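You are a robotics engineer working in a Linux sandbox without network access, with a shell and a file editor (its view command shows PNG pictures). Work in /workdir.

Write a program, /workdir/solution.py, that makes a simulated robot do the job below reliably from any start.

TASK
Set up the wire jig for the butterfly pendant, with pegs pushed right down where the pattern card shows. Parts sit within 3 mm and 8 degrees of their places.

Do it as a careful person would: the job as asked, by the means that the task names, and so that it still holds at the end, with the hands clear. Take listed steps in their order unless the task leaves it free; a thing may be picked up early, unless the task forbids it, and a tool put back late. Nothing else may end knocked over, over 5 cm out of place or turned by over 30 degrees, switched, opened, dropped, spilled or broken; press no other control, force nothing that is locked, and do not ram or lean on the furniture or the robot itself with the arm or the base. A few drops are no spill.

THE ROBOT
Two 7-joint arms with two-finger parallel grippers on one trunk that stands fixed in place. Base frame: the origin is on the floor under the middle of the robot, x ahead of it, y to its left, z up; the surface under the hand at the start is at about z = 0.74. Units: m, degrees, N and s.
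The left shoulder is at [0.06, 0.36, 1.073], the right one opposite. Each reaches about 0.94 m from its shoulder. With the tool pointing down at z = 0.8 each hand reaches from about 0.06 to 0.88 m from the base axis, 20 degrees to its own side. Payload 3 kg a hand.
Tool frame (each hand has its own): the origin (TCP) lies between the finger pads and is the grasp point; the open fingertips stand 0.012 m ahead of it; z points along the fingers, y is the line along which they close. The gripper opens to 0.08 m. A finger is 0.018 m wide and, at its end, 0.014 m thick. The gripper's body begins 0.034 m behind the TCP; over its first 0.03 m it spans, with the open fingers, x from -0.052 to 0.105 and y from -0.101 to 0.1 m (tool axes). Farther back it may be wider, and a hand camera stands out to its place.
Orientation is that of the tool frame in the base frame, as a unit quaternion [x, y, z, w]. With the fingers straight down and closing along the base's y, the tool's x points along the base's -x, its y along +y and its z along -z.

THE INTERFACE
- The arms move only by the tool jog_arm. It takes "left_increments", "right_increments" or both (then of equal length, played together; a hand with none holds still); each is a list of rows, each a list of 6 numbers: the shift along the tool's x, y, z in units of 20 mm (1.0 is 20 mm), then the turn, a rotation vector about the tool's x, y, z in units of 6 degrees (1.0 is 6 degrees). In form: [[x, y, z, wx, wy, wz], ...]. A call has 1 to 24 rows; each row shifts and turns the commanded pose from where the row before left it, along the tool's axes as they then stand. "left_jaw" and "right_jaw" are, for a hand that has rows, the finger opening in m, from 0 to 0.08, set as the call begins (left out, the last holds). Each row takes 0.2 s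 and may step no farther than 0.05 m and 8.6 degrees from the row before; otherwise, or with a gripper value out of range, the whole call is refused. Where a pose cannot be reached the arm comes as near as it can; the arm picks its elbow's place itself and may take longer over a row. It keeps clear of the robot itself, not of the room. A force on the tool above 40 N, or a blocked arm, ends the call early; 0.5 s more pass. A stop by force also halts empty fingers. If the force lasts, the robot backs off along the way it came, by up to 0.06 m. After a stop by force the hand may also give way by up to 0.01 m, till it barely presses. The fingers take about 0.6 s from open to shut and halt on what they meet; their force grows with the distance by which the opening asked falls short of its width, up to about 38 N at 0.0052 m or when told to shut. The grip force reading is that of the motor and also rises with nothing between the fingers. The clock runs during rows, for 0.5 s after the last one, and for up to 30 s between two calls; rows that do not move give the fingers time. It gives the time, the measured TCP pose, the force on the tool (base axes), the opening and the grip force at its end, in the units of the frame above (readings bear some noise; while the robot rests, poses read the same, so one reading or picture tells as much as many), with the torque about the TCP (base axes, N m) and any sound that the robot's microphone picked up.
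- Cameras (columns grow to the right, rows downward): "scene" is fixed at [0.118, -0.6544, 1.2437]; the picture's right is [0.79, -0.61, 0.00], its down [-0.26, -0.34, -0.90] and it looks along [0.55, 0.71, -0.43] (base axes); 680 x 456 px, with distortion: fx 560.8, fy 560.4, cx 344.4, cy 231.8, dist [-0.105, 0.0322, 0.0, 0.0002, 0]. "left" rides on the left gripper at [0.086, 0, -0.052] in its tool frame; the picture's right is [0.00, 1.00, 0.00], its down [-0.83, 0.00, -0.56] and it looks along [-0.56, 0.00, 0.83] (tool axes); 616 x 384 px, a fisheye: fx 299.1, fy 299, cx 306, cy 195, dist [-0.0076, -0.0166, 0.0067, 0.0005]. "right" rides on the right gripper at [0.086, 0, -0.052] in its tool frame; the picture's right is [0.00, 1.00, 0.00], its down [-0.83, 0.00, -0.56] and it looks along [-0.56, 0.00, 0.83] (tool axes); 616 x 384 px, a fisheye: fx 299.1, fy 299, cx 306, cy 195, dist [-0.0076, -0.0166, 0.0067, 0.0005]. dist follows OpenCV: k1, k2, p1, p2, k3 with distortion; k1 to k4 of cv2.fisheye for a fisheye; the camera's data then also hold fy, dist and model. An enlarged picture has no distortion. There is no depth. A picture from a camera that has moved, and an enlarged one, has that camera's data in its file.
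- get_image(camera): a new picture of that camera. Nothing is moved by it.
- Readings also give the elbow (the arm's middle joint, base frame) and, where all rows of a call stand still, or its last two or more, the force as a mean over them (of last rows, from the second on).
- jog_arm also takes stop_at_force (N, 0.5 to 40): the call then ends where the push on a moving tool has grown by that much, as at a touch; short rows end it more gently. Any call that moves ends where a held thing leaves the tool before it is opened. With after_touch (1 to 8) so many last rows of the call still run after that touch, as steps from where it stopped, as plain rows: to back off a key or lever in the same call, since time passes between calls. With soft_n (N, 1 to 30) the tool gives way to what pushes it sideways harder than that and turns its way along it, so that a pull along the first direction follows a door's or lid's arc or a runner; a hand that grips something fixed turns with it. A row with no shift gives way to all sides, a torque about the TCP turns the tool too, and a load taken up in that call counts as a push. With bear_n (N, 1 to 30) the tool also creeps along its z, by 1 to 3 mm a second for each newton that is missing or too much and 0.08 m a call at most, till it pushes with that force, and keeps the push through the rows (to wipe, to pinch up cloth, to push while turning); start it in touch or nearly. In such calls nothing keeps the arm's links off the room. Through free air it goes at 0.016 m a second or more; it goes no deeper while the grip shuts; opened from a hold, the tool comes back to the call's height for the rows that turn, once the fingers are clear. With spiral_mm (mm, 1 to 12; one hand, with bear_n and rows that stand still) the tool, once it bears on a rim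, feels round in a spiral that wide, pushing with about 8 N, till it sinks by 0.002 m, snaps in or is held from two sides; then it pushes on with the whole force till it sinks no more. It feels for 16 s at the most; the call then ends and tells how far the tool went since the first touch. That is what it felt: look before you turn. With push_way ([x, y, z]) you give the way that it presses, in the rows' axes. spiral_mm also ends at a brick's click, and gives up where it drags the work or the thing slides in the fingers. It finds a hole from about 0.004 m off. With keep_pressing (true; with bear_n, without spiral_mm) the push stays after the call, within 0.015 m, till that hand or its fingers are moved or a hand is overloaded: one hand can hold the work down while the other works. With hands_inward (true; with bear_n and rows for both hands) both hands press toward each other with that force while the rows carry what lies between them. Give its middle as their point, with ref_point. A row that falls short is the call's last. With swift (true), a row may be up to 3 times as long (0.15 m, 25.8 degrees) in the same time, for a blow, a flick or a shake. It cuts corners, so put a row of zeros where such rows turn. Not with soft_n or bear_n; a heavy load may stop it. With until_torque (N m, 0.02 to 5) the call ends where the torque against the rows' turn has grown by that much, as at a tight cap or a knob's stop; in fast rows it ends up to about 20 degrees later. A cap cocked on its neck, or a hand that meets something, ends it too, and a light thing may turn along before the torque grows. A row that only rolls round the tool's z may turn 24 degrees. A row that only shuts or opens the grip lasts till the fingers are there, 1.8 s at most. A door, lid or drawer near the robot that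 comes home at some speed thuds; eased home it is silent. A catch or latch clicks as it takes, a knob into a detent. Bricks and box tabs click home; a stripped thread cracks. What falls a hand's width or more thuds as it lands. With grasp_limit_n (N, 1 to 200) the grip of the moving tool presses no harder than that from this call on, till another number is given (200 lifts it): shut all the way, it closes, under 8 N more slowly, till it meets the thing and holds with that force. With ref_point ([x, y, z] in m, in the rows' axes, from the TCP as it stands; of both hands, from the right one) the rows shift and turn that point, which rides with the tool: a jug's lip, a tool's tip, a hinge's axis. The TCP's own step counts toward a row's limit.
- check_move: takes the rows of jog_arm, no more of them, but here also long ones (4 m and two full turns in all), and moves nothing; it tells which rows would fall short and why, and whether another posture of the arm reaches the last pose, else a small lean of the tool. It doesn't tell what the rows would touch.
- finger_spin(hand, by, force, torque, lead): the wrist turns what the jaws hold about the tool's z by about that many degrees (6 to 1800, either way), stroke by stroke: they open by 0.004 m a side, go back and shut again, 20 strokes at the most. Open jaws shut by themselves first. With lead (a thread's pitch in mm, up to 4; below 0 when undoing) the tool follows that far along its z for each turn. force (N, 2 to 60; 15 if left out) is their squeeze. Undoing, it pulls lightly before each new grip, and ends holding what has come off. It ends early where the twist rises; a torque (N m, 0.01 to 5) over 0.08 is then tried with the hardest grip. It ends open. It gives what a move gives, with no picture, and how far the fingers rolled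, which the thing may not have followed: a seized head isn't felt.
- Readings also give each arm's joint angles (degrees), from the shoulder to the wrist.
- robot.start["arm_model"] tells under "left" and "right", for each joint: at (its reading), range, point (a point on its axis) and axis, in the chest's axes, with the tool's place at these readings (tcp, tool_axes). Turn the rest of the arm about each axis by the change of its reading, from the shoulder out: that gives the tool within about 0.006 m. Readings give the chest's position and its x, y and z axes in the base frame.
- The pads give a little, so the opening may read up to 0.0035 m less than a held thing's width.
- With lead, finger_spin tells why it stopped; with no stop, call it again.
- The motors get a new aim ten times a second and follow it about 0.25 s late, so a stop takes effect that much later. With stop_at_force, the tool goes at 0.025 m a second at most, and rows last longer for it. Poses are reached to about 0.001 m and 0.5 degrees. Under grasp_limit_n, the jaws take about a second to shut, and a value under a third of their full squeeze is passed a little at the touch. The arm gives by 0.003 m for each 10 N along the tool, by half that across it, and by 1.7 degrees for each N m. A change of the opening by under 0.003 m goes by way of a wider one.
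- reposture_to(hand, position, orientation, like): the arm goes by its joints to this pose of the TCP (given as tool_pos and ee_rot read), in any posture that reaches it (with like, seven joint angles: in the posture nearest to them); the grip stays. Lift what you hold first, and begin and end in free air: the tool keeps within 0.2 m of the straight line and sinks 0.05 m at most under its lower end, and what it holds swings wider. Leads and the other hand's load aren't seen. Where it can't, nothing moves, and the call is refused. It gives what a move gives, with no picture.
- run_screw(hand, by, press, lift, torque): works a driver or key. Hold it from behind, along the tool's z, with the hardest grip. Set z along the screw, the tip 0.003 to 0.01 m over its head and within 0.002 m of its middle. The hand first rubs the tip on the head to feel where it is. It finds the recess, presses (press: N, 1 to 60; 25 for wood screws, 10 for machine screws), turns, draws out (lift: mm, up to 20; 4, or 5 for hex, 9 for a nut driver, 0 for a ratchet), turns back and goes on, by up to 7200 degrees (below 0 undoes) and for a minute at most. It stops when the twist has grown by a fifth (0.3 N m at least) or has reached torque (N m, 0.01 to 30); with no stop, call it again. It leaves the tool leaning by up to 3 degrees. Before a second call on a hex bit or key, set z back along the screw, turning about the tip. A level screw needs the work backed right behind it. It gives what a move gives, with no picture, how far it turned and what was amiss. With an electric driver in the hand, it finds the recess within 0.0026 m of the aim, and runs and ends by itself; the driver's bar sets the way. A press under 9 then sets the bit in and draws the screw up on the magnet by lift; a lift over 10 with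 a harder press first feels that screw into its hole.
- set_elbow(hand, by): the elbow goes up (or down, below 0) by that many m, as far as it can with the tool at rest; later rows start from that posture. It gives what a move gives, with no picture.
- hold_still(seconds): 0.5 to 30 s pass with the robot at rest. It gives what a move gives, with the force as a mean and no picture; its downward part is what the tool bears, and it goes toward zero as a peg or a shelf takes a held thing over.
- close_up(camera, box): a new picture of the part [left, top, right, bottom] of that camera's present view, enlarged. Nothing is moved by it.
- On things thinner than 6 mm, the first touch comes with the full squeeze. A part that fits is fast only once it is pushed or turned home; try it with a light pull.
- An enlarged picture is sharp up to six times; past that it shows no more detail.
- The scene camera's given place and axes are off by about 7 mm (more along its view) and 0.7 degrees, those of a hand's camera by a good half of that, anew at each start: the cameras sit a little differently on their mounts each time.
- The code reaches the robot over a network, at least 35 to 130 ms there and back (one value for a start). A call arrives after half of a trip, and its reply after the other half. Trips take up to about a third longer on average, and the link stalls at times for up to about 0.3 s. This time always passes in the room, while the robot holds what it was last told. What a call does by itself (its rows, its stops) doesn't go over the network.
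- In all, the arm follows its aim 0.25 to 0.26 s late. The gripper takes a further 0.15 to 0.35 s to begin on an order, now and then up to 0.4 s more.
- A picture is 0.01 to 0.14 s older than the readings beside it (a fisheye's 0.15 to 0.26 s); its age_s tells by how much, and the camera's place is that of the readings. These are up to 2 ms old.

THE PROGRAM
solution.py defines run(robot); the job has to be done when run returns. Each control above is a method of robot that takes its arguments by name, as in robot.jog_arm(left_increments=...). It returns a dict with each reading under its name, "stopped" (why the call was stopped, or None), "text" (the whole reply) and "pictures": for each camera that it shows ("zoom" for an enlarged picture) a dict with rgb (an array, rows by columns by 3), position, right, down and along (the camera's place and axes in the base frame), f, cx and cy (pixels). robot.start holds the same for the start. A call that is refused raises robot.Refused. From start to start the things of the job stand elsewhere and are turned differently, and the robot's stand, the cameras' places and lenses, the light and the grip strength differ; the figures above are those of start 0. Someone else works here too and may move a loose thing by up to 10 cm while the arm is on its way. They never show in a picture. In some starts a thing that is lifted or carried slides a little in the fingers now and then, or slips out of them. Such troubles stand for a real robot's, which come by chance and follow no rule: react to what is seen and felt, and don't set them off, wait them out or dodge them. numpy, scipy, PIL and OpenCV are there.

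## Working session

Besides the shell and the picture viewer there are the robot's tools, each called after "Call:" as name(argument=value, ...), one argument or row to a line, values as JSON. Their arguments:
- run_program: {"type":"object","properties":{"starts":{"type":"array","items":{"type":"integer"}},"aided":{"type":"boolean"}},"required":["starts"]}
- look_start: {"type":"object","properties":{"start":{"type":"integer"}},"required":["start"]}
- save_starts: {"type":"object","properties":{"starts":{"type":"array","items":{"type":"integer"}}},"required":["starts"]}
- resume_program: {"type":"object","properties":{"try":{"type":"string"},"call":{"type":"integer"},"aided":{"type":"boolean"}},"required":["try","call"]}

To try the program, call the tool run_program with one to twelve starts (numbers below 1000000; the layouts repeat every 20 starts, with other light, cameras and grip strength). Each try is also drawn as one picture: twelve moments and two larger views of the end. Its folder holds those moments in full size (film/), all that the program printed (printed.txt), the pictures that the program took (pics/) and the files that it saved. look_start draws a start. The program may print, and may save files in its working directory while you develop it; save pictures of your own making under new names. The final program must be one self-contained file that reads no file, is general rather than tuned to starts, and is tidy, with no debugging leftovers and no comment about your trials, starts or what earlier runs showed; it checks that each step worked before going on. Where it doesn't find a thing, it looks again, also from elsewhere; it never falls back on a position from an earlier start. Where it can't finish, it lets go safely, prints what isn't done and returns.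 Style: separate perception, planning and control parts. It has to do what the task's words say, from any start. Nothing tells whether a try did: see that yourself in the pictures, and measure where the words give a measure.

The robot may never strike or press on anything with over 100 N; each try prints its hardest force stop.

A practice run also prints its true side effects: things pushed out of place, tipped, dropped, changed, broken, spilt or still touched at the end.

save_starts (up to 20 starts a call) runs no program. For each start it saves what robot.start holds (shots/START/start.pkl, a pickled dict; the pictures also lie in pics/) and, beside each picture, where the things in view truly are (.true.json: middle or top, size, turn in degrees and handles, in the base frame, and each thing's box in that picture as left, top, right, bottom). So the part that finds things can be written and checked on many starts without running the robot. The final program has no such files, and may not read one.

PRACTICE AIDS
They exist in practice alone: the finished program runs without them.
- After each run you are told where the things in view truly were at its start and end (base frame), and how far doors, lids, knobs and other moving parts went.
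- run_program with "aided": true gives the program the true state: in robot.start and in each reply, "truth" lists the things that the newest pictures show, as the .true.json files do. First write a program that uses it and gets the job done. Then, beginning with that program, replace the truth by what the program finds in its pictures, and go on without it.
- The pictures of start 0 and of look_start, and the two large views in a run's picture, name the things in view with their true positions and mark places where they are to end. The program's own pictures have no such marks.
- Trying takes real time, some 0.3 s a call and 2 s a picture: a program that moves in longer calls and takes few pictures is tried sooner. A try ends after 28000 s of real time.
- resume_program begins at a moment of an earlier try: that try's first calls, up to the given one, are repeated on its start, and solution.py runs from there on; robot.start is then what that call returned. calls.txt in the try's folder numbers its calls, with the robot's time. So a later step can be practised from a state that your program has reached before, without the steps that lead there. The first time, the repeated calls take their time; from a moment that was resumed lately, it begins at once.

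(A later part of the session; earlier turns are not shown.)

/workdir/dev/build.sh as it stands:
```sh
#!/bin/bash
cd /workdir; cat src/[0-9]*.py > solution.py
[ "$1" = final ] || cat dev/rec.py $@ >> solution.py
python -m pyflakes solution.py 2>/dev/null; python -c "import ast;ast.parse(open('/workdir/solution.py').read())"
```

Call:
run_program(
  starts=[1024,1002,1020,1041,1047,1015,1066,1069,1059,1058,1076,1063],
  aided=true,
)

```text
start 1024: the program ran to its end; ended at 753 s after 400 calls; force stops 0; side effects: none; picture: runs/022_start1024/film.png
truly, at the start (base frame, m): wire jig plate middle [0.77, 0.0, 0.748], turned -90.0 degrees; blue jig peg middle [0.65, 0.232, 0.755], turned -120.0 degrees; gold jig peg middle [0.765, 0.379, 0.755], turned 160.0 degrees; red jig peg middle [0.78, 0.241, 0.761], turned 88.0 degrees; black jig peg middle [0.829, 0.288, 0.761], turned 88.0 degrees; black jig peg middle [0.835, 0.134, 0.746], turned -148.0 degrees; black jig peg middle [0.739, -0.39, 0.746], turned 57.0 degrees; red jig peg middle [0.77, -0.192, 0.761], turned 90.0 degrees; blue jig peg middle [0.77, -0.24, 0.761], turned 90.0 degrees; red jig peg middle [0.77, -0.288, 0.761], turned 90.0 degrees; black jig peg middle [0.787, -0.142, 0.746], turned 98.0 degrees; gold jig peg middle [0.879, -0.259, 0.755], turned -131.0 degrees; green jig peg middle [0.731, 0.194, 0.761], turned 88.0 degrees; green jig peg middle [0.779, 0.193, 0.761], turned 88.0 degrees; pale peg block middle [0.78, 0.241, 0.749], turned -92.0 degrees; green jig peg middle [0.722, -0.192, 0.761], turned 90.0 degrees
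truly, at the end (base frame, m): wire jig plate middle [0.77, 0.0, 0.748], turned -90.0 degrees; blue jig peg middle [0.733, 0.036, 0.759], turned -134.0 degrees; gold jig peg middle [0.806, 0.054, 0.759], turned 145.0 degrees; red jig peg middle [0.716, 0.0, 0.759], turned 119.0 degrees; black jig peg middle [0.77, 0.036, 0.759], turned 73.0 degrees; black jig peg middle [0.823, -0.019, 0.759], turned -24.0 degrees; black jig peg middle [0.824, 0.018, 0.759], turned -119.0 degrees; red jig peg middle [0.751, 0.0, 0.759], turned 75.0 degrees; blue jig peg middle [0.733, -0.036, 0.759], turned 165.0 degrees; red jig peg middle [0.787, 0.0, 0.759], turned 120.0 degrees; black jig peg middle [0.77, -0.036, 0.759], turned -115.0 degrees; gold jig peg middle [0.806, -0.054, 0.759], turned -101.0 degrees; green jig peg middle [0.722, -0.193, 0.761], turned 90.0 degrees; green jig peg middle [0.731, 0.196, 0.761], turned 89.0 degrees; dark peg block middle [0.77, -0.242, 0.749], turned -90.0 degrees; pale peg block middle [0.78, 0.243, 0.749], turned -91.0 degrees
gold peg set in B2
blue peg set in F3
black peg set in D3
red peg set in G5
red peg set in E5
blue peg set in F7
red peg set in C5
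gold peg set in B8
Taking stock again: the fingers meet something beside a black peg
black peg set in D7
black peg set in A4
Taking stock again: the fingers meet something beside a black peg
black peg set in A6
The jig is set up.

start 1002: the program ran to its end; ended at 571 s after 331 calls; force stops 0; side effects: none; picture: runs/022_start1002/film.png
truly, at the start (base frame, m): wire jig plate middle [0.641, 0.046, 0.748], turned 57.0 degrees; blue jig peg middle [0.731, 0.454, 0.755], turned -141.0 degrees; gold jig peg middle [0.663, 0.322, 0.761], turned 82.0 degrees; red jig peg middle [0.656, 0.274, 0.761], turned 82.0 degrees; black jig peg middle [0.72, 0.386, 0.746], turned -121.0 degrees; black jig peg middle [0.698, 0.22, 0.761], turned 82.0 degrees; black jig peg middle [0.689, -0.312, 0.746], turned -121.0 degrees; red jig peg middle [0.67, -0.142, 0.761], turned 90.0 degrees; blue jig peg middle [0.67, -0.19, 0.761], turned 90.0 degrees; red jig peg middle [0.67, -0.238, 0.761], turned 90.0 degrees; black jig peg middle [0.718, -0.142, 0.761], turned 90.0 degrees; gold jig peg middle [0.75, -0.299, 0.755], turned 56.0 degrees; green jig peg middle [0.65, 0.227, 0.761], turned 82.0 degrees; green jig peg middle [0.603, 0.233, 0.761], turned 82.0 degrees; pale peg block middle [0.656, 0.274, 0.749], turned -98.0 degrees; green jig peg middle [0.622, -0.142, 0.761], turned 90.0 degrees
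truly, at the end (base frame, m): wire jig plate middle [0.64, 0.046, 0.748], turned 58.0 degrees; blue jig peg middle [0.689, 0.057, 0.759], turned 6.0 degrees; gold jig peg middle [0.639, 0.111, 0.759], turned 23.0 degrees; red jig peg middle [0.625, 0.056, 0.759], turned 68.0 degrees; black jig peg middle [0.585, 0.059, 0.759], turned -52.0 degrees; black jig peg middle [0.605, 0.09, 0.759], turned 83.0 degrees; black jig peg middle [0.66, 0.076, 0.759], turned -156.0 degrees; red jig peg middle [0.686, 0.017, 0.759], turned 91.0 degrees; blue jig peg middle [0.652, -0.003, 0.759], turned 75.0 degrees; red jig peg middle [0.656, 0.037, 0.759], turned -162.0 degrees; black jig peg middle [0.622, 0.016, 0.759], turned 105.0 degrees; gold jig peg middle [0.581, 0.02, 0.759], turned 86.0 degrees; pale peg block middle [0.657, 0.274, 0.749], turned -97.0 degrees; green jig peg middle [0.603, 0.233, 0.761], turned 83.0 degrees; green jig peg middle [0.651, 0.226, 0.761], turned 83.0 degrees; dark peg block middle [0.67, -0.191, 0.749], turned -90.0 degrees
Taking stock again: a blue peg is not where it was
gold peg set in B2
gold peg set in B8
red peg set in C5
black peg set in A6
red peg set in G5
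black peg set in D3
blue peg set in F3
red peg set in E5
blue peg set in F7
black peg set in A4
black peg set in D7
The jig is set up.

start 1020: the program ran to its end; ended at 675 s after 369 calls; force stops 0; side effects: none; picture: runs/022_start1020/film.png
truly, at the start (base frame, m): wire jig plate middle [0.583, 0.028, 0.748], turned -79.0 degrees; blue jig peg middle [0.619, 0.389, 0.749], turned 179.0 degrees; gold jig peg middle [0.677, 0.326, 0.761], turned 89.0 degrees; red jig peg middle [0.676, 0.278, 0.761], turned 89.0 degrees; black jig peg middle [0.736, 0.407, 0.746], turned 43.0 degrees; black jig peg middle [0.716, 0.179, 0.746], turned 176.0 degrees; black jig peg middle [0.643, -0.332, 0.746], turned 120.0 degrees; red jig peg middle [0.665, -0.135, 0.761], turned 87.0 degrees; blue jig peg middle [0.663, -0.183, 0.761], turned 87.0 degrees; red jig peg middle [0.661, -0.231, 0.761], turned 87.0 degrees; black jig peg middle [0.726, -0.051, 0.746], turned 60.0 degrees; gold jig peg middle [0.734, -0.294, 0.755], turned 151.0 degrees; green jig peg middle [0.627, 0.231, 0.761], turned 89.0 degrees; green jig peg middle [0.675, 0.23, 0.761], turned 89.0 degrees; pale peg block middle [0.676, 0.278, 0.749], turned -91.0 degrees; dark peg block middle [0.663, -0.183, 0.749], turned -93.0 degrees
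truly, at the end (base frame, m): wire jig plate middle [0.583, 0.028, 0.748], turned -79.0 degrees; blue jig peg middle [0.54, 0.056, 0.759], turned 34.0 degrees; gold jig peg middle [0.609, 0.088, 0.759], turned 89.0 degrees; red jig peg middle [0.601, 0.032, 0.759], turned 59.0 degrees; black jig peg middle [0.59, -0.008, 0.759], turned -60.0 degrees; black jig peg middle [0.64, 0.021, 0.759], turned 135.0 degrees; black jig peg middle [0.632, 0.057, 0.759], turned -176.0 degrees; red jig peg middle [0.53, 0.017, 0.759], turned 87.0 degrees; blue jig peg middle [0.555, -0.013, 0.759], turned 58.0 degrees; red jig peg middle [0.565, 0.025, 0.759], turned -150.0 degrees; black jig peg middle [0.576, 0.064, 0.759], turned -76.0 degrees; gold jig peg middle [0.628, -0.018, 0.759], turned -179.0 degrees; pale peg block middle [0.676, 0.277, 0.749], turned -91.0 degrees; green jig peg middle [0.627, 0.231, 0.761], turned 89.0 degrees; green jig peg middle [0.675, 0.229, 0.761], turned 89.0 degrees; dark peg block middle [0.661, -0.182, 0.749], turned -92.0 degrees
gold peg set in B8
gold peg set in B2
red peg set in C5
red peg set in G5
blue peg set in F7
Taking stock again: stopped in row 10 (right hand): the held thing left the tool; the commanded pose is now the measured one
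black peg set in D7
blue peg set in F3
black peg set in A6
black peg set in D3
red peg set in E5
black peg set in A4
The jig is set up.

start 1041: the program ran to its end; ended at 544 s after 317 calls; force stops 0; side effects: none; picture: runs/022_start1041/film.png
truly, at the start (base frame, m): wire jig plate middle [0.587, -0.024, 0.748], turned 57.0 degrees; blue jig peg middle [0.64, 0.254, 0.761], turned 89.0 degrees; gold jig peg middle [0.688, 0.253, 0.761], turned 89.0 degrees; red jig peg middle [0.687, 0.205, 0.761], turned 89.0 degrees; black jig peg middle [0.736, 0.253, 0.761], turned 89.0 degrees; black jig peg middle [0.747, 0.016, 0.746], turned -155.0 degrees; black jig peg middle [0.637, -0.431, 0.746], turned -17.0 degrees; red jig peg middle [0.622, -0.181, 0.755], turned -176.0 degrees; blue jig peg middle [0.656, -0.292, 0.761], turned 92.0 degrees; red jig peg middle [0.657, -0.34, 0.761], turned 92.0 degrees; black jig peg middle [0.719, -0.182, 0.746], turned 94.0 degrees; gold jig peg middle [0.705, -0.338, 0.761], turned 92.0 degrees; green jig peg middle [0.639, 0.158, 0.761], turned 89.0 degrees; green jig peg middle [0.687, 0.157, 0.761], turned 89.0 degrees; pale peg block middle [0.687, 0.205, 0.749], turned -91.0 degrees; green jig peg middle [0.606, -0.245, 0.761], turned 92.0 degrees
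truly, at the end (base frame, m): wire jig plate middle [0.587, -0.024, 0.748], turned 57.0 degrees; blue jig peg middle [0.637, -0.014, 0.759], turned 59.0 degrees; gold jig peg middle [0.586, 0.042, 0.759], turned 89.0 degrees; red jig peg middle [0.572, -0.014, 0.759], turned 74.0 degrees; black jig peg middle [0.551, 0.021, 0.759], turned 89.0 degrees; black jig peg middle [0.567, -0.054, 0.759], turned -87.0 degrees; black jig peg middle [0.532, -0.009, 0.759], turned -177.0 degrees; red jig peg middle [0.632, -0.053, 0.759], turned -161.0 degrees; blue jig peg middle [0.597, -0.074, 0.759], turned 122.0 degrees; red jig peg middle [0.602, -0.033, 0.759], turned 77.0 degrees; black jig peg middle [0.606, 0.006, 0.759], turned 83.0 degrees; gold jig peg middle [0.527, -0.05, 0.759], turned 122.0 degrees; dark peg block middle [0.655, -0.292, 0.749], turned -88.0 degrees; green jig peg middle [0.606, -0.245, 0.761], turned 92.0 degrees; pale peg block middle [0.687, 0.205, 0.749], turned -91.0 degrees; green jig peg middle [0.639, 0.157, 0.761], turned 89.0 degrees
red peg set in G5
blue peg set in F7
gold peg set in B8
black peg set in A6
red peg set in C5
blue peg set in F3
gold peg set in B2
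red peg set in E5
black peg set in D3
black peg set in D7
black peg set in A4
The jig is set up.

start 1047: the program ran to its end; ended at 578 s after 333 calls; force stops 0; side effects: none; picture: runs/022_start1047/film.png
truly, at the start (base frame, m): wire jig plate middle [0.574, 0.174, 0.748], turned 12.0 degrees; blue jig peg middle [0.61, 0.513, 0.755], turned -116.0 degrees; gold jig peg middle [0.67, 0.438, 0.761], turned 90.0 degrees; red jig peg middle [0.67, 0.39, 0.761], turned 90.0 degrees; black jig peg middle [0.743, 0.533, 0.746], turned -79.0 degrees; black jig peg middle [0.721, 0.239, 0.746], turned 84.0 degrees; black jig peg middle [0.622, -0.138, 0.761], turned 90.0 degrees; red jig peg middle [0.67, -0.042, 0.761], turned 90.0 degrees; blue jig peg middle [0.67, -0.09, 0.761], turned 90.0 degrees; red jig peg middle [0.679, -0.246, 0.755], turned -70.0 degrees; black jig peg middle [0.683, 0.028, 0.746], turned 58.0 degrees; gold jig peg middle [0.718, -0.138, 0.761], turned 90.0 degrees; green jig peg middle [0.622, 0.342, 0.761], turned 90.0 degrees; green jig peg middle [0.67, 0.342, 0.761], turned 90.0 degrees; dark peg block middle [0.67, -0.09, 0.749], turned -90.0 degrees; green jig peg middle [0.622, -0.042, 0.761], turned 90.0 degrees
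truly, at the end (base frame, m): wire jig plate middle [0.574, 0.174, 0.748], turned 12.0 degrees; blue jig peg middle [0.617, 0.146, 0.759], turned -146.0 degrees; gold jig peg middle [0.619, 0.221, 0.759], turned 45.0 degrees; red jig peg middle [0.57, 0.192, 0.759], turned 75.0 degrees; black jig peg middle [0.609, 0.182, 0.759], turned 104.0 degrees; black jig peg middle [0.539, 0.167, 0.759], turned 31.0 degrees; black jig peg middle [0.544, 0.223, 0.759], turned 120.0 degrees; red jig peg middle [0.578, 0.157, 0.759], turned 163.0 degrees; blue jig peg middle [0.546, 0.131, 0.759], turned 89.0 degrees; red jig peg middle [0.585, 0.121, 0.759], turned -39.0 degrees; black jig peg middle [0.58, 0.23, 0.759], turned -104.0 degrees; gold jig peg middle [0.513, 0.198, 0.759], turned 121.0 degrees; green jig peg middle [0.622, 0.342, 0.761], turned 90.0 degrees; green jig peg middle [0.67, 0.342, 0.761], turned 90.0 degrees; pale peg block middle [0.67, 0.39, 0.749], turned -90.0 degrees; teal beaded t-shirt middle [0.876, 0.501, 0.774], its own corners (two of the hem, then the upper outer ends) [[0.955, 0.509, 0.741], [0.884, 0.497, 0.741], [0.827, 0.599, 0.741], [0.93, 0.426, 0.741]], the middle of its top edge [0.789, 0.525, 0.748], 20% lying open
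blue peg set in F7
red peg set in G5
gold peg set in B8
red peg set in C5
red peg set in E5
blue peg set in F3
black peg set in A4
gold peg set in B2
Taking stock again: a black peg is not where it was
black peg set in D7
black peg set in D3
black peg set in A6
The jig is set up.

start 1015: the program ran to its end; ended at 671 s after 366 calls; force stops 0; side effects: none; picture: runs/022_start1015/film.png
truly, at the start (base frame, m): wire jig plate middle [0.608, 0.106, 0.748], turned 163.0 degrees; blue jig peg middle [0.709, 0.444, 0.755], turned 86.0 degrees; gold jig peg middle [0.824, 0.355, 0.755], turned -71.0 degrees; red jig peg middle [0.713, 0.338, 0.761], turned 88.0 degrees; black jig peg middle [0.762, 0.384, 0.761], turned 88.0 degrees; black jig peg middle [0.77, 0.163, 0.746], turned -22.0 degrees; black jig peg middle [0.65, -0.214, 0.761], turned 95.0 degrees; red jig peg middle [0.804, -0.041, 0.755], turned -44.0 degrees; blue jig peg middle [0.694, -0.162, 0.761], turned 95.0 degrees; red jig peg middle [0.703, -0.263, 0.748], turned -174.0 degrees; black jig peg middle [0.793, -0.107, 0.746], turned 97.0 degrees; gold jig peg middle [0.746, -0.206, 0.761], turned 95.0 degrees; green jig peg middle [0.663, 0.291, 0.761], turned 88.0 degrees; green jig peg middle [0.711, 0.29, 0.761], turned 88.0 degrees; green jig peg middle [0.642, -0.118, 0.761], turned 95.0 degrees; pale peg block middle [0.713, 0.338, 0.749], turned -92.0 degrees
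truly, at the end (base frame, m): wire jig plate middle [0.608, 0.106, 0.748], turned 163.0 degrees; blue jig peg middle [0.585, 0.151, 0.759], turned 71.0 degrees; gold jig peg middle [0.546, 0.088, 0.759], turned -101.0 degrees; red jig peg middle [0.624, 0.157, 0.759], turned 73.0 degrees; black jig peg middle [0.642, 0.096, 0.759], turned 58.0 degrees; black jig peg middle [0.574, 0.061, 0.759], turned -97.0 degrees; black jig peg middle [0.609, 0.049, 0.759], turned 109.0 degrees; red jig peg middle [0.602, 0.089, 0.759], turned 76.0 degrees; blue jig peg middle [0.653, 0.13, 0.759], turned 169.0 degrees; red jig peg middle [0.613, 0.124, 0.759], turned -19.0 degrees; black jig peg middle [0.573, 0.118, 0.759], turned 20.0 degrees; gold jig peg middle [0.649, 0.056, 0.759], turned 124.0 degrees; green jig peg middle [0.664, 0.291, 0.761], turned 88.0 degrees; pale peg block middle [0.713, 0.338, 0.749], turned -92.0 degrees; green jig peg middle [0.712, 0.29, 0.761], turned 88.0 degrees; dark peg block middle [0.694, -0.162, 0.749], turned -85.0 degrees
blue peg set in F7
gold peg set in B8
Taking stock again: a red peg is not where it was
black peg set in D3
red peg set in G5
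blue peg set in F3
gold peg set in B2
black peg set in A4
black peg set in A6
red peg set in C5
black peg set in D7
red peg set in E5
The jig is set up.

start 1066: the program ran to its end; ended at 652 s after 353 calls; force stops 0; side effects: none; picture: runs/022_start1066/film.png
truly, at the start (base frame, m): wire jig plate middle [0.635, 0.073, 0.748], turned 35.0 degrees; blue jig peg middle [0.535, 0.404, 0.755], turned -29.0 degrees; gold jig peg middle [0.725, 0.437, 0.755], turned 154.0 degrees; red jig peg middle [0.667, 0.292, 0.761], turned 88.0 degrees; black jig peg middle [0.716, 0.339, 0.761], turned 88.0 degrees; black jig peg middle [0.75, 0.241, 0.746], turned 175.0 degrees; black jig peg middle [0.55, -0.274, 0.746], turned 108.0 degrees; red jig peg middle [0.786, -0.202, 0.755], turned 123.0 degrees; blue jig peg middle [0.679, -0.201, 0.761], turned 99.0 degrees; red jig peg middle [0.686, -0.249, 0.761], turned 99.0 degrees; black jig peg middle [0.652, -0.091, 0.746], turned -10.0 degrees; gold jig peg middle [0.734, -0.242, 0.761], turned 99.0 degrees; green jig peg middle [0.617, 0.246, 0.761], turned 88.0 degrees; green jig peg middle [0.665, 0.244, 0.761], turned 88.0 degrees; green jig peg middle [0.625, -0.161, 0.761], turned 99.0 degrees; pale peg block middle [0.667, 0.292, 0.749], turned -92.0 degrees
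truly, at the end (base frame, m): wire jig plate middle [0.635, 0.073, 0.748], turned 35.0 degrees; blue jig peg middle [0.685, 0.065, 0.759], turned -58.0 degrees; gold jig peg middle [0.658, 0.134, 0.759], turned 44.0 degrees; red jig peg middle [0.625, 0.088, 0.759], turned 58.0 degrees; black jig peg middle [0.618, 0.128, 0.759], turned 58.0 degrees; black jig peg middle [0.589, 0.107, 0.759], turned -73.0 degrees; black jig peg middle [0.605, 0.053, 0.759], turned -106.0 degrees; red jig peg middle [0.666, 0.029, 0.759], turned 154.0 degrees; blue jig peg middle [0.626, 0.023, 0.759], turned 98.0 degrees; red jig peg middle [0.645, 0.059, 0.759], turned -126.0 degrees; black jig peg middle [0.664, 0.094, 0.759], turned -162.0 degrees; gold jig peg middle [0.57, 0.071, 0.759], turned 128.0 degrees; green jig peg middle [0.617, 0.246, 0.761], turned 88.0 degrees; pale peg block middle [0.667, 0.292, 0.749], turned -92.0 degrees; green jig peg middle [0.665, 0.244, 0.761], turned 88.0 degrees; dark peg block middle [0.679, -0.201, 0.749], turned -81.0 degrees
Taking stock again: a gold peg is not where it was
blue peg set in F7
red peg set in G5
black peg set in A6
red peg set in C5
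blue peg set in F3
gold peg set in B2
red peg set in E5
gold peg set in B8
black peg set in A4
black peg set in D7
black peg set in D3
The jig is set up.

start 1069: the program ran to its end; ended at 748 s after 401 calls; force stops 0; side effects: none; picture: runs/022_start1069/film.png
truly, at the start (base frame, m): wire jig plate middle [0.527, 0.05, 0.748], turned 167.0 degrees; blue jig peg middle [0.605, 0.391, 0.749], turned 175.0 degrees; gold jig peg middle [0.644, 0.43, 0.755], turned 171.0 degrees; red jig peg middle [0.658, 0.331, 0.761], turned -13.0 degrees; black jig peg middle [0.779, 0.327, 0.746], turned 20.0 degrees; black jig peg middle [0.751, 0.247, 0.746], turned -4.0 degrees; black jig peg middle [0.553, -0.258, 0.746], turned -90.0 degrees; red jig peg middle [0.738, -0.077, 0.755], turned -113.0 degrees; blue jig peg middle [0.649, -0.188, 0.761], turned 91.0 degrees; red jig peg middle [0.65, -0.236, 0.761], turned 91.0 degrees; black jig peg middle [0.677, -0.046, 0.746], turned -130.0 degrees; gold jig peg middle [0.713, -0.288, 0.752], turned 0.0 degrees; green jig peg middle [0.601, 0.24, 0.761], turned 84.0 degrees; green jig peg middle [0.648, 0.236, 0.761], turned 84.0 degrees; green jig peg middle [0.601, -0.141, 0.761], turned 91.0 degrees; pale peg block middle [0.653, 0.283, 0.749], turned -96.0 degrees
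truly, at the end (base frame, m): wire jig plate middle [0.527, 0.05, 0.748], turned 167.0 degrees; blue jig peg middle [0.57, 0.077, 0.759], turned -80.0 degrees; gold jig peg middle [0.467, 0.027, 0.759], turned 125.0 degrees; red jig peg middle [0.539, 0.103, 0.759], turned -43.0 degrees; black jig peg middle [0.497, 0.001, 0.759], turned -74.0 degrees; black jig peg middle [0.532, -0.007, 0.759], turned -44.0 degrees; black jig peg middle [0.492, 0.058, 0.759], turned -61.0 degrees; red jig peg middle [0.523, 0.032, 0.759], turned -98.0 degrees; blue jig peg middle [0.5, 0.094, 0.759], turned 105.0 degrees; red jig peg middle [0.531, 0.068, 0.759], turned 166.0 degrees; black jig peg middle [0.562, 0.042, 0.759], turned -46.0 degrees; gold jig peg middle [0.571, 0.003, 0.759], turned -175.0 degrees; pale peg block middle [0.653, 0.283, 0.749], turned -96.0 degrees; green jig peg middle [0.601, 0.24, 0.761], turned 84.0 degrees; green jig peg middle [0.648, 0.236, 0.761], turned 84.0 degrees; dark peg block middle [0.65, -0.188, 0.749], turned -89.0 degrees
gold peg set in B8
red peg set in C5
red peg set in G5
blue peg set in F7
red peg set in E5
blue peg set in F3
black peg set in A4
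black peg set in A6
black peg set in D3
Taking stock again: a black peg is not where it was
black peg set in D7
gold peg set in B2
The jig is set up.

start 1059: the program ran to its end; ended at 617 s after 334 calls; force stops 0; side effects: none; picture: runs/022_start1059/film.png
truly, at the start (base frame, m): wire jig plate middle [0.698, 0.095, 0.748], turned 95.0 degrees; blue jig peg middle [0.763, 0.445, 0.755], turned 50.0 degrees; gold jig peg middle [0.744, 0.49, 0.755], turned 23.0 degrees; red jig peg middle [0.72, 0.34, 0.761], turned 90.0 degrees; black jig peg middle [0.768, 0.388, 0.761], turned 90.0 degrees; black jig peg middle [0.742, 0.232, 0.746], turned -105.0 degrees; black jig peg middle [0.601, -0.231, 0.746], turned 170.0 degrees; red jig peg middle [0.72, -0.092, 0.761], turned 90.0 degrees; blue jig peg middle [0.72, -0.14, 0.761], turned 90.0 degrees; red jig peg middle [0.695, -0.269, 0.755], turned -38.0 degrees; black jig peg middle [0.798, -0.042, 0.746], turned -49.0 degrees; gold jig peg middle [0.824, -0.177, 0.752], turned 90.0 degrees; green jig peg middle [0.672, 0.292, 0.761], turned 90.0 degrees; green jig peg middle [0.72, 0.292, 0.761], turned 90.0 degrees; pale peg block middle [0.72, 0.34, 0.749], turned -90.0 degrees; green jig peg middle [0.672, -0.092, 0.761], turned 90.0 degrees
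truly, at the end (base frame, m): wire jig plate middle [0.698, 0.095, 0.748], turned 95.0 degrees; blue jig peg middle [0.73, 0.133, 0.759], turned 21.0 degrees; gold jig peg middle [0.658, 0.145, 0.759], turned 22.0 degrees; red jig peg middle [0.751, 0.099, 0.759], turned 79.0 degrees; black jig peg middle [0.694, 0.13, 0.759], turned 75.0 degrees; black jig peg middle [0.701, 0.059, 0.759], turned -40.0 degrees; black jig peg middle [0.645, 0.073, 0.759], turned -136.0 degrees; red jig peg middle [0.715, 0.096, 0.759], turned 120.0 degrees; blue jig peg middle [0.736, 0.062, 0.759], turned 106.0 degrees; red jig peg middle [0.68, 0.094, 0.759], turned -23.0 degrees; black jig peg middle [0.643, 0.108, 0.759], turned -23.0 degrees; gold jig peg middle [0.666, 0.038, 0.759], turned -48.0 degrees; green jig peg middle [0.672, 0.292, 0.761], turned 90.0 degrees; pale peg block middle [0.72, 0.34, 0.749], turned -90.0 degrees; green jig peg middle [0.72, 0.292, 0.761], turned 90.0 degrees; dark peg block middle [0.72, -0.142, 0.749], turned -90.0 degrees
gold peg set in B8
blue peg set in F7
red peg set in C5
red peg set in G5
black peg set in D7
red peg set in E5
blue peg set in F3
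black peg set in D3
black peg set in A6
gold peg set in B2
black peg set in A4
The jig is set up.

start 1058: the program ran to its end; ended at 582 s after 323 calls; force stops 0; side effects: none; picture: runs/022_start1058/film.png
truly, at the start (base frame, m): wire jig plate middle [0.627, 0.123, 0.748], turned -4.0 degrees; blue jig peg middle [0.619, 0.331, 0.755], turned -91.0 degrees; gold jig peg middle [0.788, 0.437, 0.755], turned 46.0 degrees; red jig peg middle [0.786, 0.337, 0.761], turned 91.0 degrees; black jig peg middle [0.833, 0.386, 0.761], turned 91.0 degrees; black jig peg middle [0.806, 0.149, 0.746], turned 95.0 degrees; black jig peg middle [0.668, -0.138, 0.746], turned -38.0 degrees; red jig peg middle [0.779, 0.054, 0.755], turned 106.0 degrees; blue jig peg middle [0.779, -0.142, 0.761], turned 92.0 degrees; red jig peg middle [0.858, -0.25, 0.755], turned -10.0 degrees; black jig peg middle [0.804, -0.008, 0.746], turned 5.0 degrees; gold jig peg middle [0.837, -0.292, 0.755], turned -159.0 degrees; green jig peg middle [0.74, 0.287, 0.761], turned 91.0 degrees; green jig peg middle [0.729, -0.096, 0.761], turned 92.0 degrees; green jig peg middle [0.788, 0.289, 0.761], turned 91.0 degrees; dark peg block middle [0.779, -0.142, 0.749], turned -88.0 degrees
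truly, at the end (base frame, m): wire jig plate middle [0.626, 0.123, 0.748], turned -5.0 degrees; blue jig peg middle [0.587, 0.09, 0.759], turned -122.0 degrees; gold jig peg middle [0.575, 0.163, 0.759], turned -29.0 degrees; red jig peg middle [0.624, 0.105, 0.759], turned 137.0 degrees; black jig peg middle [0.589, 0.127, 0.759], turned 31.0 degrees; black jig peg middle [0.661, 0.12, 0.759], turned -31.0 degrees; black jig peg middle [0.648, 0.175, 0.759], turned 10.0 degrees; red jig peg middle [0.627, 0.142, 0.759], turned 121.0 degrees; blue jig peg middle [0.659, 0.084, 0.759], turned 92.0 degrees; red jig peg middle [0.622, 0.07, 0.759], turned -25.0 degrees; black jig peg middle [0.612, 0.178, 0.759], turned -128.0 degrees; gold jig peg middle [0.682, 0.154, 0.759], turned -114.0 degrees; green jig peg middle [0.74, 0.288, 0.761], turned 91.0 degrees; pale peg block middle [0.787, 0.337, 0.749], turned -89.0 degrees; green jig peg middle [0.788, 0.289, 0.761], turned 91.0 degrees; dark peg block middle [0.778, -0.141, 0.749], turned -88.0 degrees
gold peg set in B2
blue peg set in F3
red peg set in C5
red peg set in G5
gold peg set in B8
red peg set in E5
blue peg set in F7
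black peg set in D7
black peg set in A4
black peg set in A6
black peg set in D3
The jig is set up.

start 1076: the program ran to its end; ended at 798 s after 424 calls; force stops 0; side effects: none; picture: runs/022_start1076/film.png
truly, at the start (base frame, m): wire jig plate middle [0.599, 0.095, 0.748], turned 36.0 degrees; blue jig peg middle [0.593, 0.276, 0.755], turned -40.0 degrees; gold jig peg middle [0.702, 0.475, 0.755], turned 16.0 degrees; red jig peg middle [0.708, 0.325, 0.761], turned 89.0 degrees; black jig peg middle [0.789, 0.364, 0.746], turned -179.0 degrees; black jig peg middle [0.785, 0.249, 0.746], turned 112.0 degrees; black jig peg middle [0.681, -0.222, 0.746], turned -69.0 degrees; red jig peg middle [0.72, -0.092, 0.761], turned 90.0 degrees; blue jig peg middle [0.72, -0.14, 0.761], turned 90.0 degrees; red jig peg middle [0.766, -0.269, 0.755], turned -93.0 degrees; black jig peg middle [0.782, -0.032, 0.746], turned 12.0 degrees; gold jig peg middle [0.823, -0.179, 0.752], turned 91.0 degrees; green jig peg middle [0.659, 0.278, 0.761], turned 89.0 degrees; dark peg block middle [0.72, -0.14, 0.749], turned -90.0 degrees; green jig peg middle [0.707, 0.277, 0.761], turned 89.0 degrees; green jig peg middle [0.672, -0.092, 0.761], turned 90.0 degrees
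truly, at the end (base frame, m): wire jig plate middle [0.599, 0.095, 0.748], turned 36.0 degrees; blue jig peg middle [0.649, 0.087, 0.759], turned -56.0 degrees; gold jig peg middle [0.622, 0.156, 0.759], turned -14.0 degrees; red jig peg middle [0.588, 0.11, 0.759], turned 59.0 degrees; black jig peg middle [0.628, 0.116, 0.759], turned -155.0 degrees; black jig peg middle [0.582, 0.149, 0.759], turned -91.0 degrees; black jig peg middle [0.553, 0.128, 0.759], turned -72.0 degrees; red jig peg middle [0.609, 0.081, 0.759], turned 44.0 degrees; blue jig peg middle [0.591, 0.045, 0.759], turned 121.0 degrees; red jig peg middle [0.63, 0.051, 0.759], turned -69.0 degrees; black jig peg middle [0.569, 0.074, 0.759], turned -90.0 degrees; gold jig peg middle [0.535, 0.093, 0.759], turned 161.0 degrees; green jig peg middle [0.665, 0.281, 0.761], turned 113.0 degrees; pale peg block middle [0.706, 0.336, 0.749], turned -82.0 degrees; green jig peg middle [0.713, 0.289, 0.761], turned 113.0 degrees; dark peg block middle [0.72, -0.14, 0.749], turned -90.0 degrees
gold peg set in B8
blue peg set in F7
red peg set in G5
red peg set in C5
red peg set in E5
blue peg set in F3
Taking stock again: a black peg is not where it was
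black peg set in A6
gold peg set in B2
black peg set in A4
black peg set in D3
black peg set in D7
The jig is set up.

start 1063: the program ran to its end; ended at 663 s after 360 calls; force stops 0; side effects: none; picture: runs/022_start1063/film.png
truly, at the start (base frame, m): wire jig plate middle [0.526, -0.042, 0.748], turned -5.0 degrees; blue jig peg middle [0.523, 0.219, 0.755], turned -83.0 degrees; gold jig peg middle [0.812, 0.251, 0.755], turned 44.0 degrees; red jig peg middle [0.67, 0.24, 0.761], turned 90.0 degrees; black jig peg middle [0.712, 0.38, 0.746], turned 178.0 degrees; black jig peg middle [0.675, 0.149, 0.746], turned 160.0 degrees; black jig peg middle [0.516, -0.187, 0.746], turned -91.0 degrees; red jig peg middle [0.67, -0.192, 0.761], turned 90.0 degrees; blue jig peg middle [0.67, -0.24, 0.761], turned 90.0 degrees; red jig peg middle [0.67, -0.288, 0.761], turned 90.0 degrees; black jig peg middle [0.691, -0.073, 0.746], turned -84.0 degrees; gold jig peg middle [0.771, -0.282, 0.752], turned -90.0 degrees; green jig peg middle [0.622, 0.192, 0.761], turned 90.0 degrees; green jig peg middle [0.67, 0.192, 0.761], turned 90.0 degrees; green jig peg middle [0.622, -0.192, 0.761], turned 90.0 degrees; dark peg block middle [0.67, -0.24, 0.749], turned -90.0 degrees
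truly, at the end (base frame, m): wire jig plate middle [0.526, -0.042, 0.748], turned -5.0 degrees; blue jig peg middle [0.487, -0.075, 0.759], turned 155.0 degrees; gold jig peg middle [0.476, -0.002, 0.759], turned 14.0 degrees; red jig peg middle [0.527, -0.024, 0.759], turned 58.0 degrees; black jig peg middle [0.562, -0.046, 0.759], turned -30.0 degrees; black jig peg middle [0.49, -0.039, 0.759], turned -27.0 degrees; black jig peg middle [0.512, 0.013, 0.759], turned -87.0 degrees; red jig peg middle [0.522, -0.096, 0.759], turned 105.0 degrees; blue jig peg middle [0.559, -0.081, 0.759], turned 120.0 degrees; red jig peg middle [0.524, -0.06, 0.759], turned -179.0 degrees; black jig peg middle [0.548, 0.01, 0.759], turned -120.0 degrees; gold jig peg middle [0.582, -0.011, 0.759], turned -43.0 degrees; dark peg block middle [0.669, -0.24, 0.749], turned -90.0 degrees; pale peg block middle [0.67, 0.239, 0.749], turned -90.0 degrees; green jig peg middle [0.621, -0.192, 0.761], turned 90.0 degrees; green jig peg middle [0.622, 0.191, 0.761], turned 90.0 degrees
gold peg set in B2
Taking stock again: a blue peg is not where it was
red peg set in C5
red peg set in G5
blue peg set in F7
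red peg set in E5
black peg set in D7
blue peg set in F3
black peg set in D3
black peg set in A6
black peg set in A4
gold peg set in B8
The jig is set up.
```

```bash
cd /workdir; dev/build.sh final; grep -n -i -E "Recorder|truth|pickle|open\(" solution.py; wc solution.py; python -c "import ast;ast.parse(open('solution.py').read())"; grep -B8 "^SETBACK" runs/022_start1024/log.txt | cut -c1-220 | head -60
```

```text
 1809  9496 84179 solution.py
NEXT ('black [0.8365 0.1314 0.7465] [ 0.5  -0.87  0.  ]', 'lying', 3.8)
  p59 c212 t354.6 handle left
  REFINE [-0.3  0.1  0. ] 3
  PLAN black [0.8367 0.1315 0.7465] [ 0.54 -0.84  0.  ] left>None None lean0.0 yaw-147 at [0.8341 0.1334 0.7567] w0.0300 d[ 0.8  6.1 12.2 30. ]
  p60 c214 t359.5 handle/pick left
  REFINE [0.3 0.4 0. ] 0
    c215 handle/pick/approach left [0.8315, 0.1324, 0.7745] F[0.8, -0.2, -1.3] w0.0349 
    c216 handle/pick/approach left [0.8346, 0.1341, 0.764] F[0.7, 0.7, -0.2] w0.0349 stopped in row 5 (left hand): the force on the tool changed by as much as was asked; the commanded pose now lies on the row's line, as 
SETBACK the fingers meet something beside a black peg
--
NEXT ('black [0.8361 0.1295 0.7465] [ 0.5  -0.87  0.  ]', 'lying', 2.8)
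  p82 c312 t566.2 handle left
  REFINE [-0.5 -0.2  0. ] 3
  PLAN black [0.8369 0.1315 0.7465] [ 0.54 -0.84  0.  ] left>None None lean0.0 yaw13 at [0.8316 0.1341 0.7552] w0.0310 d[ 1.2  9.6 29.2 30. ]
  p83 c315 t575.7 handle/pick left
  REFINE [-1.1 -1.2  0. ] 4
    c316 handle/pick/approach left [0.8311, 0.1357, 0.7739] F[0.4, 0.7, -0.3] w0.0364 
    c317 handle/pick/approach left [0.8305, 0.1356, 0.7685] F[0.4, -0.4, -0.3] w0.0364 stopped in row 4 (left hand): the force on the tool changed by as much as was asked; the commanded pose now lies on the row's line, a
SETBACK the fingers meet something beside a black peg
```

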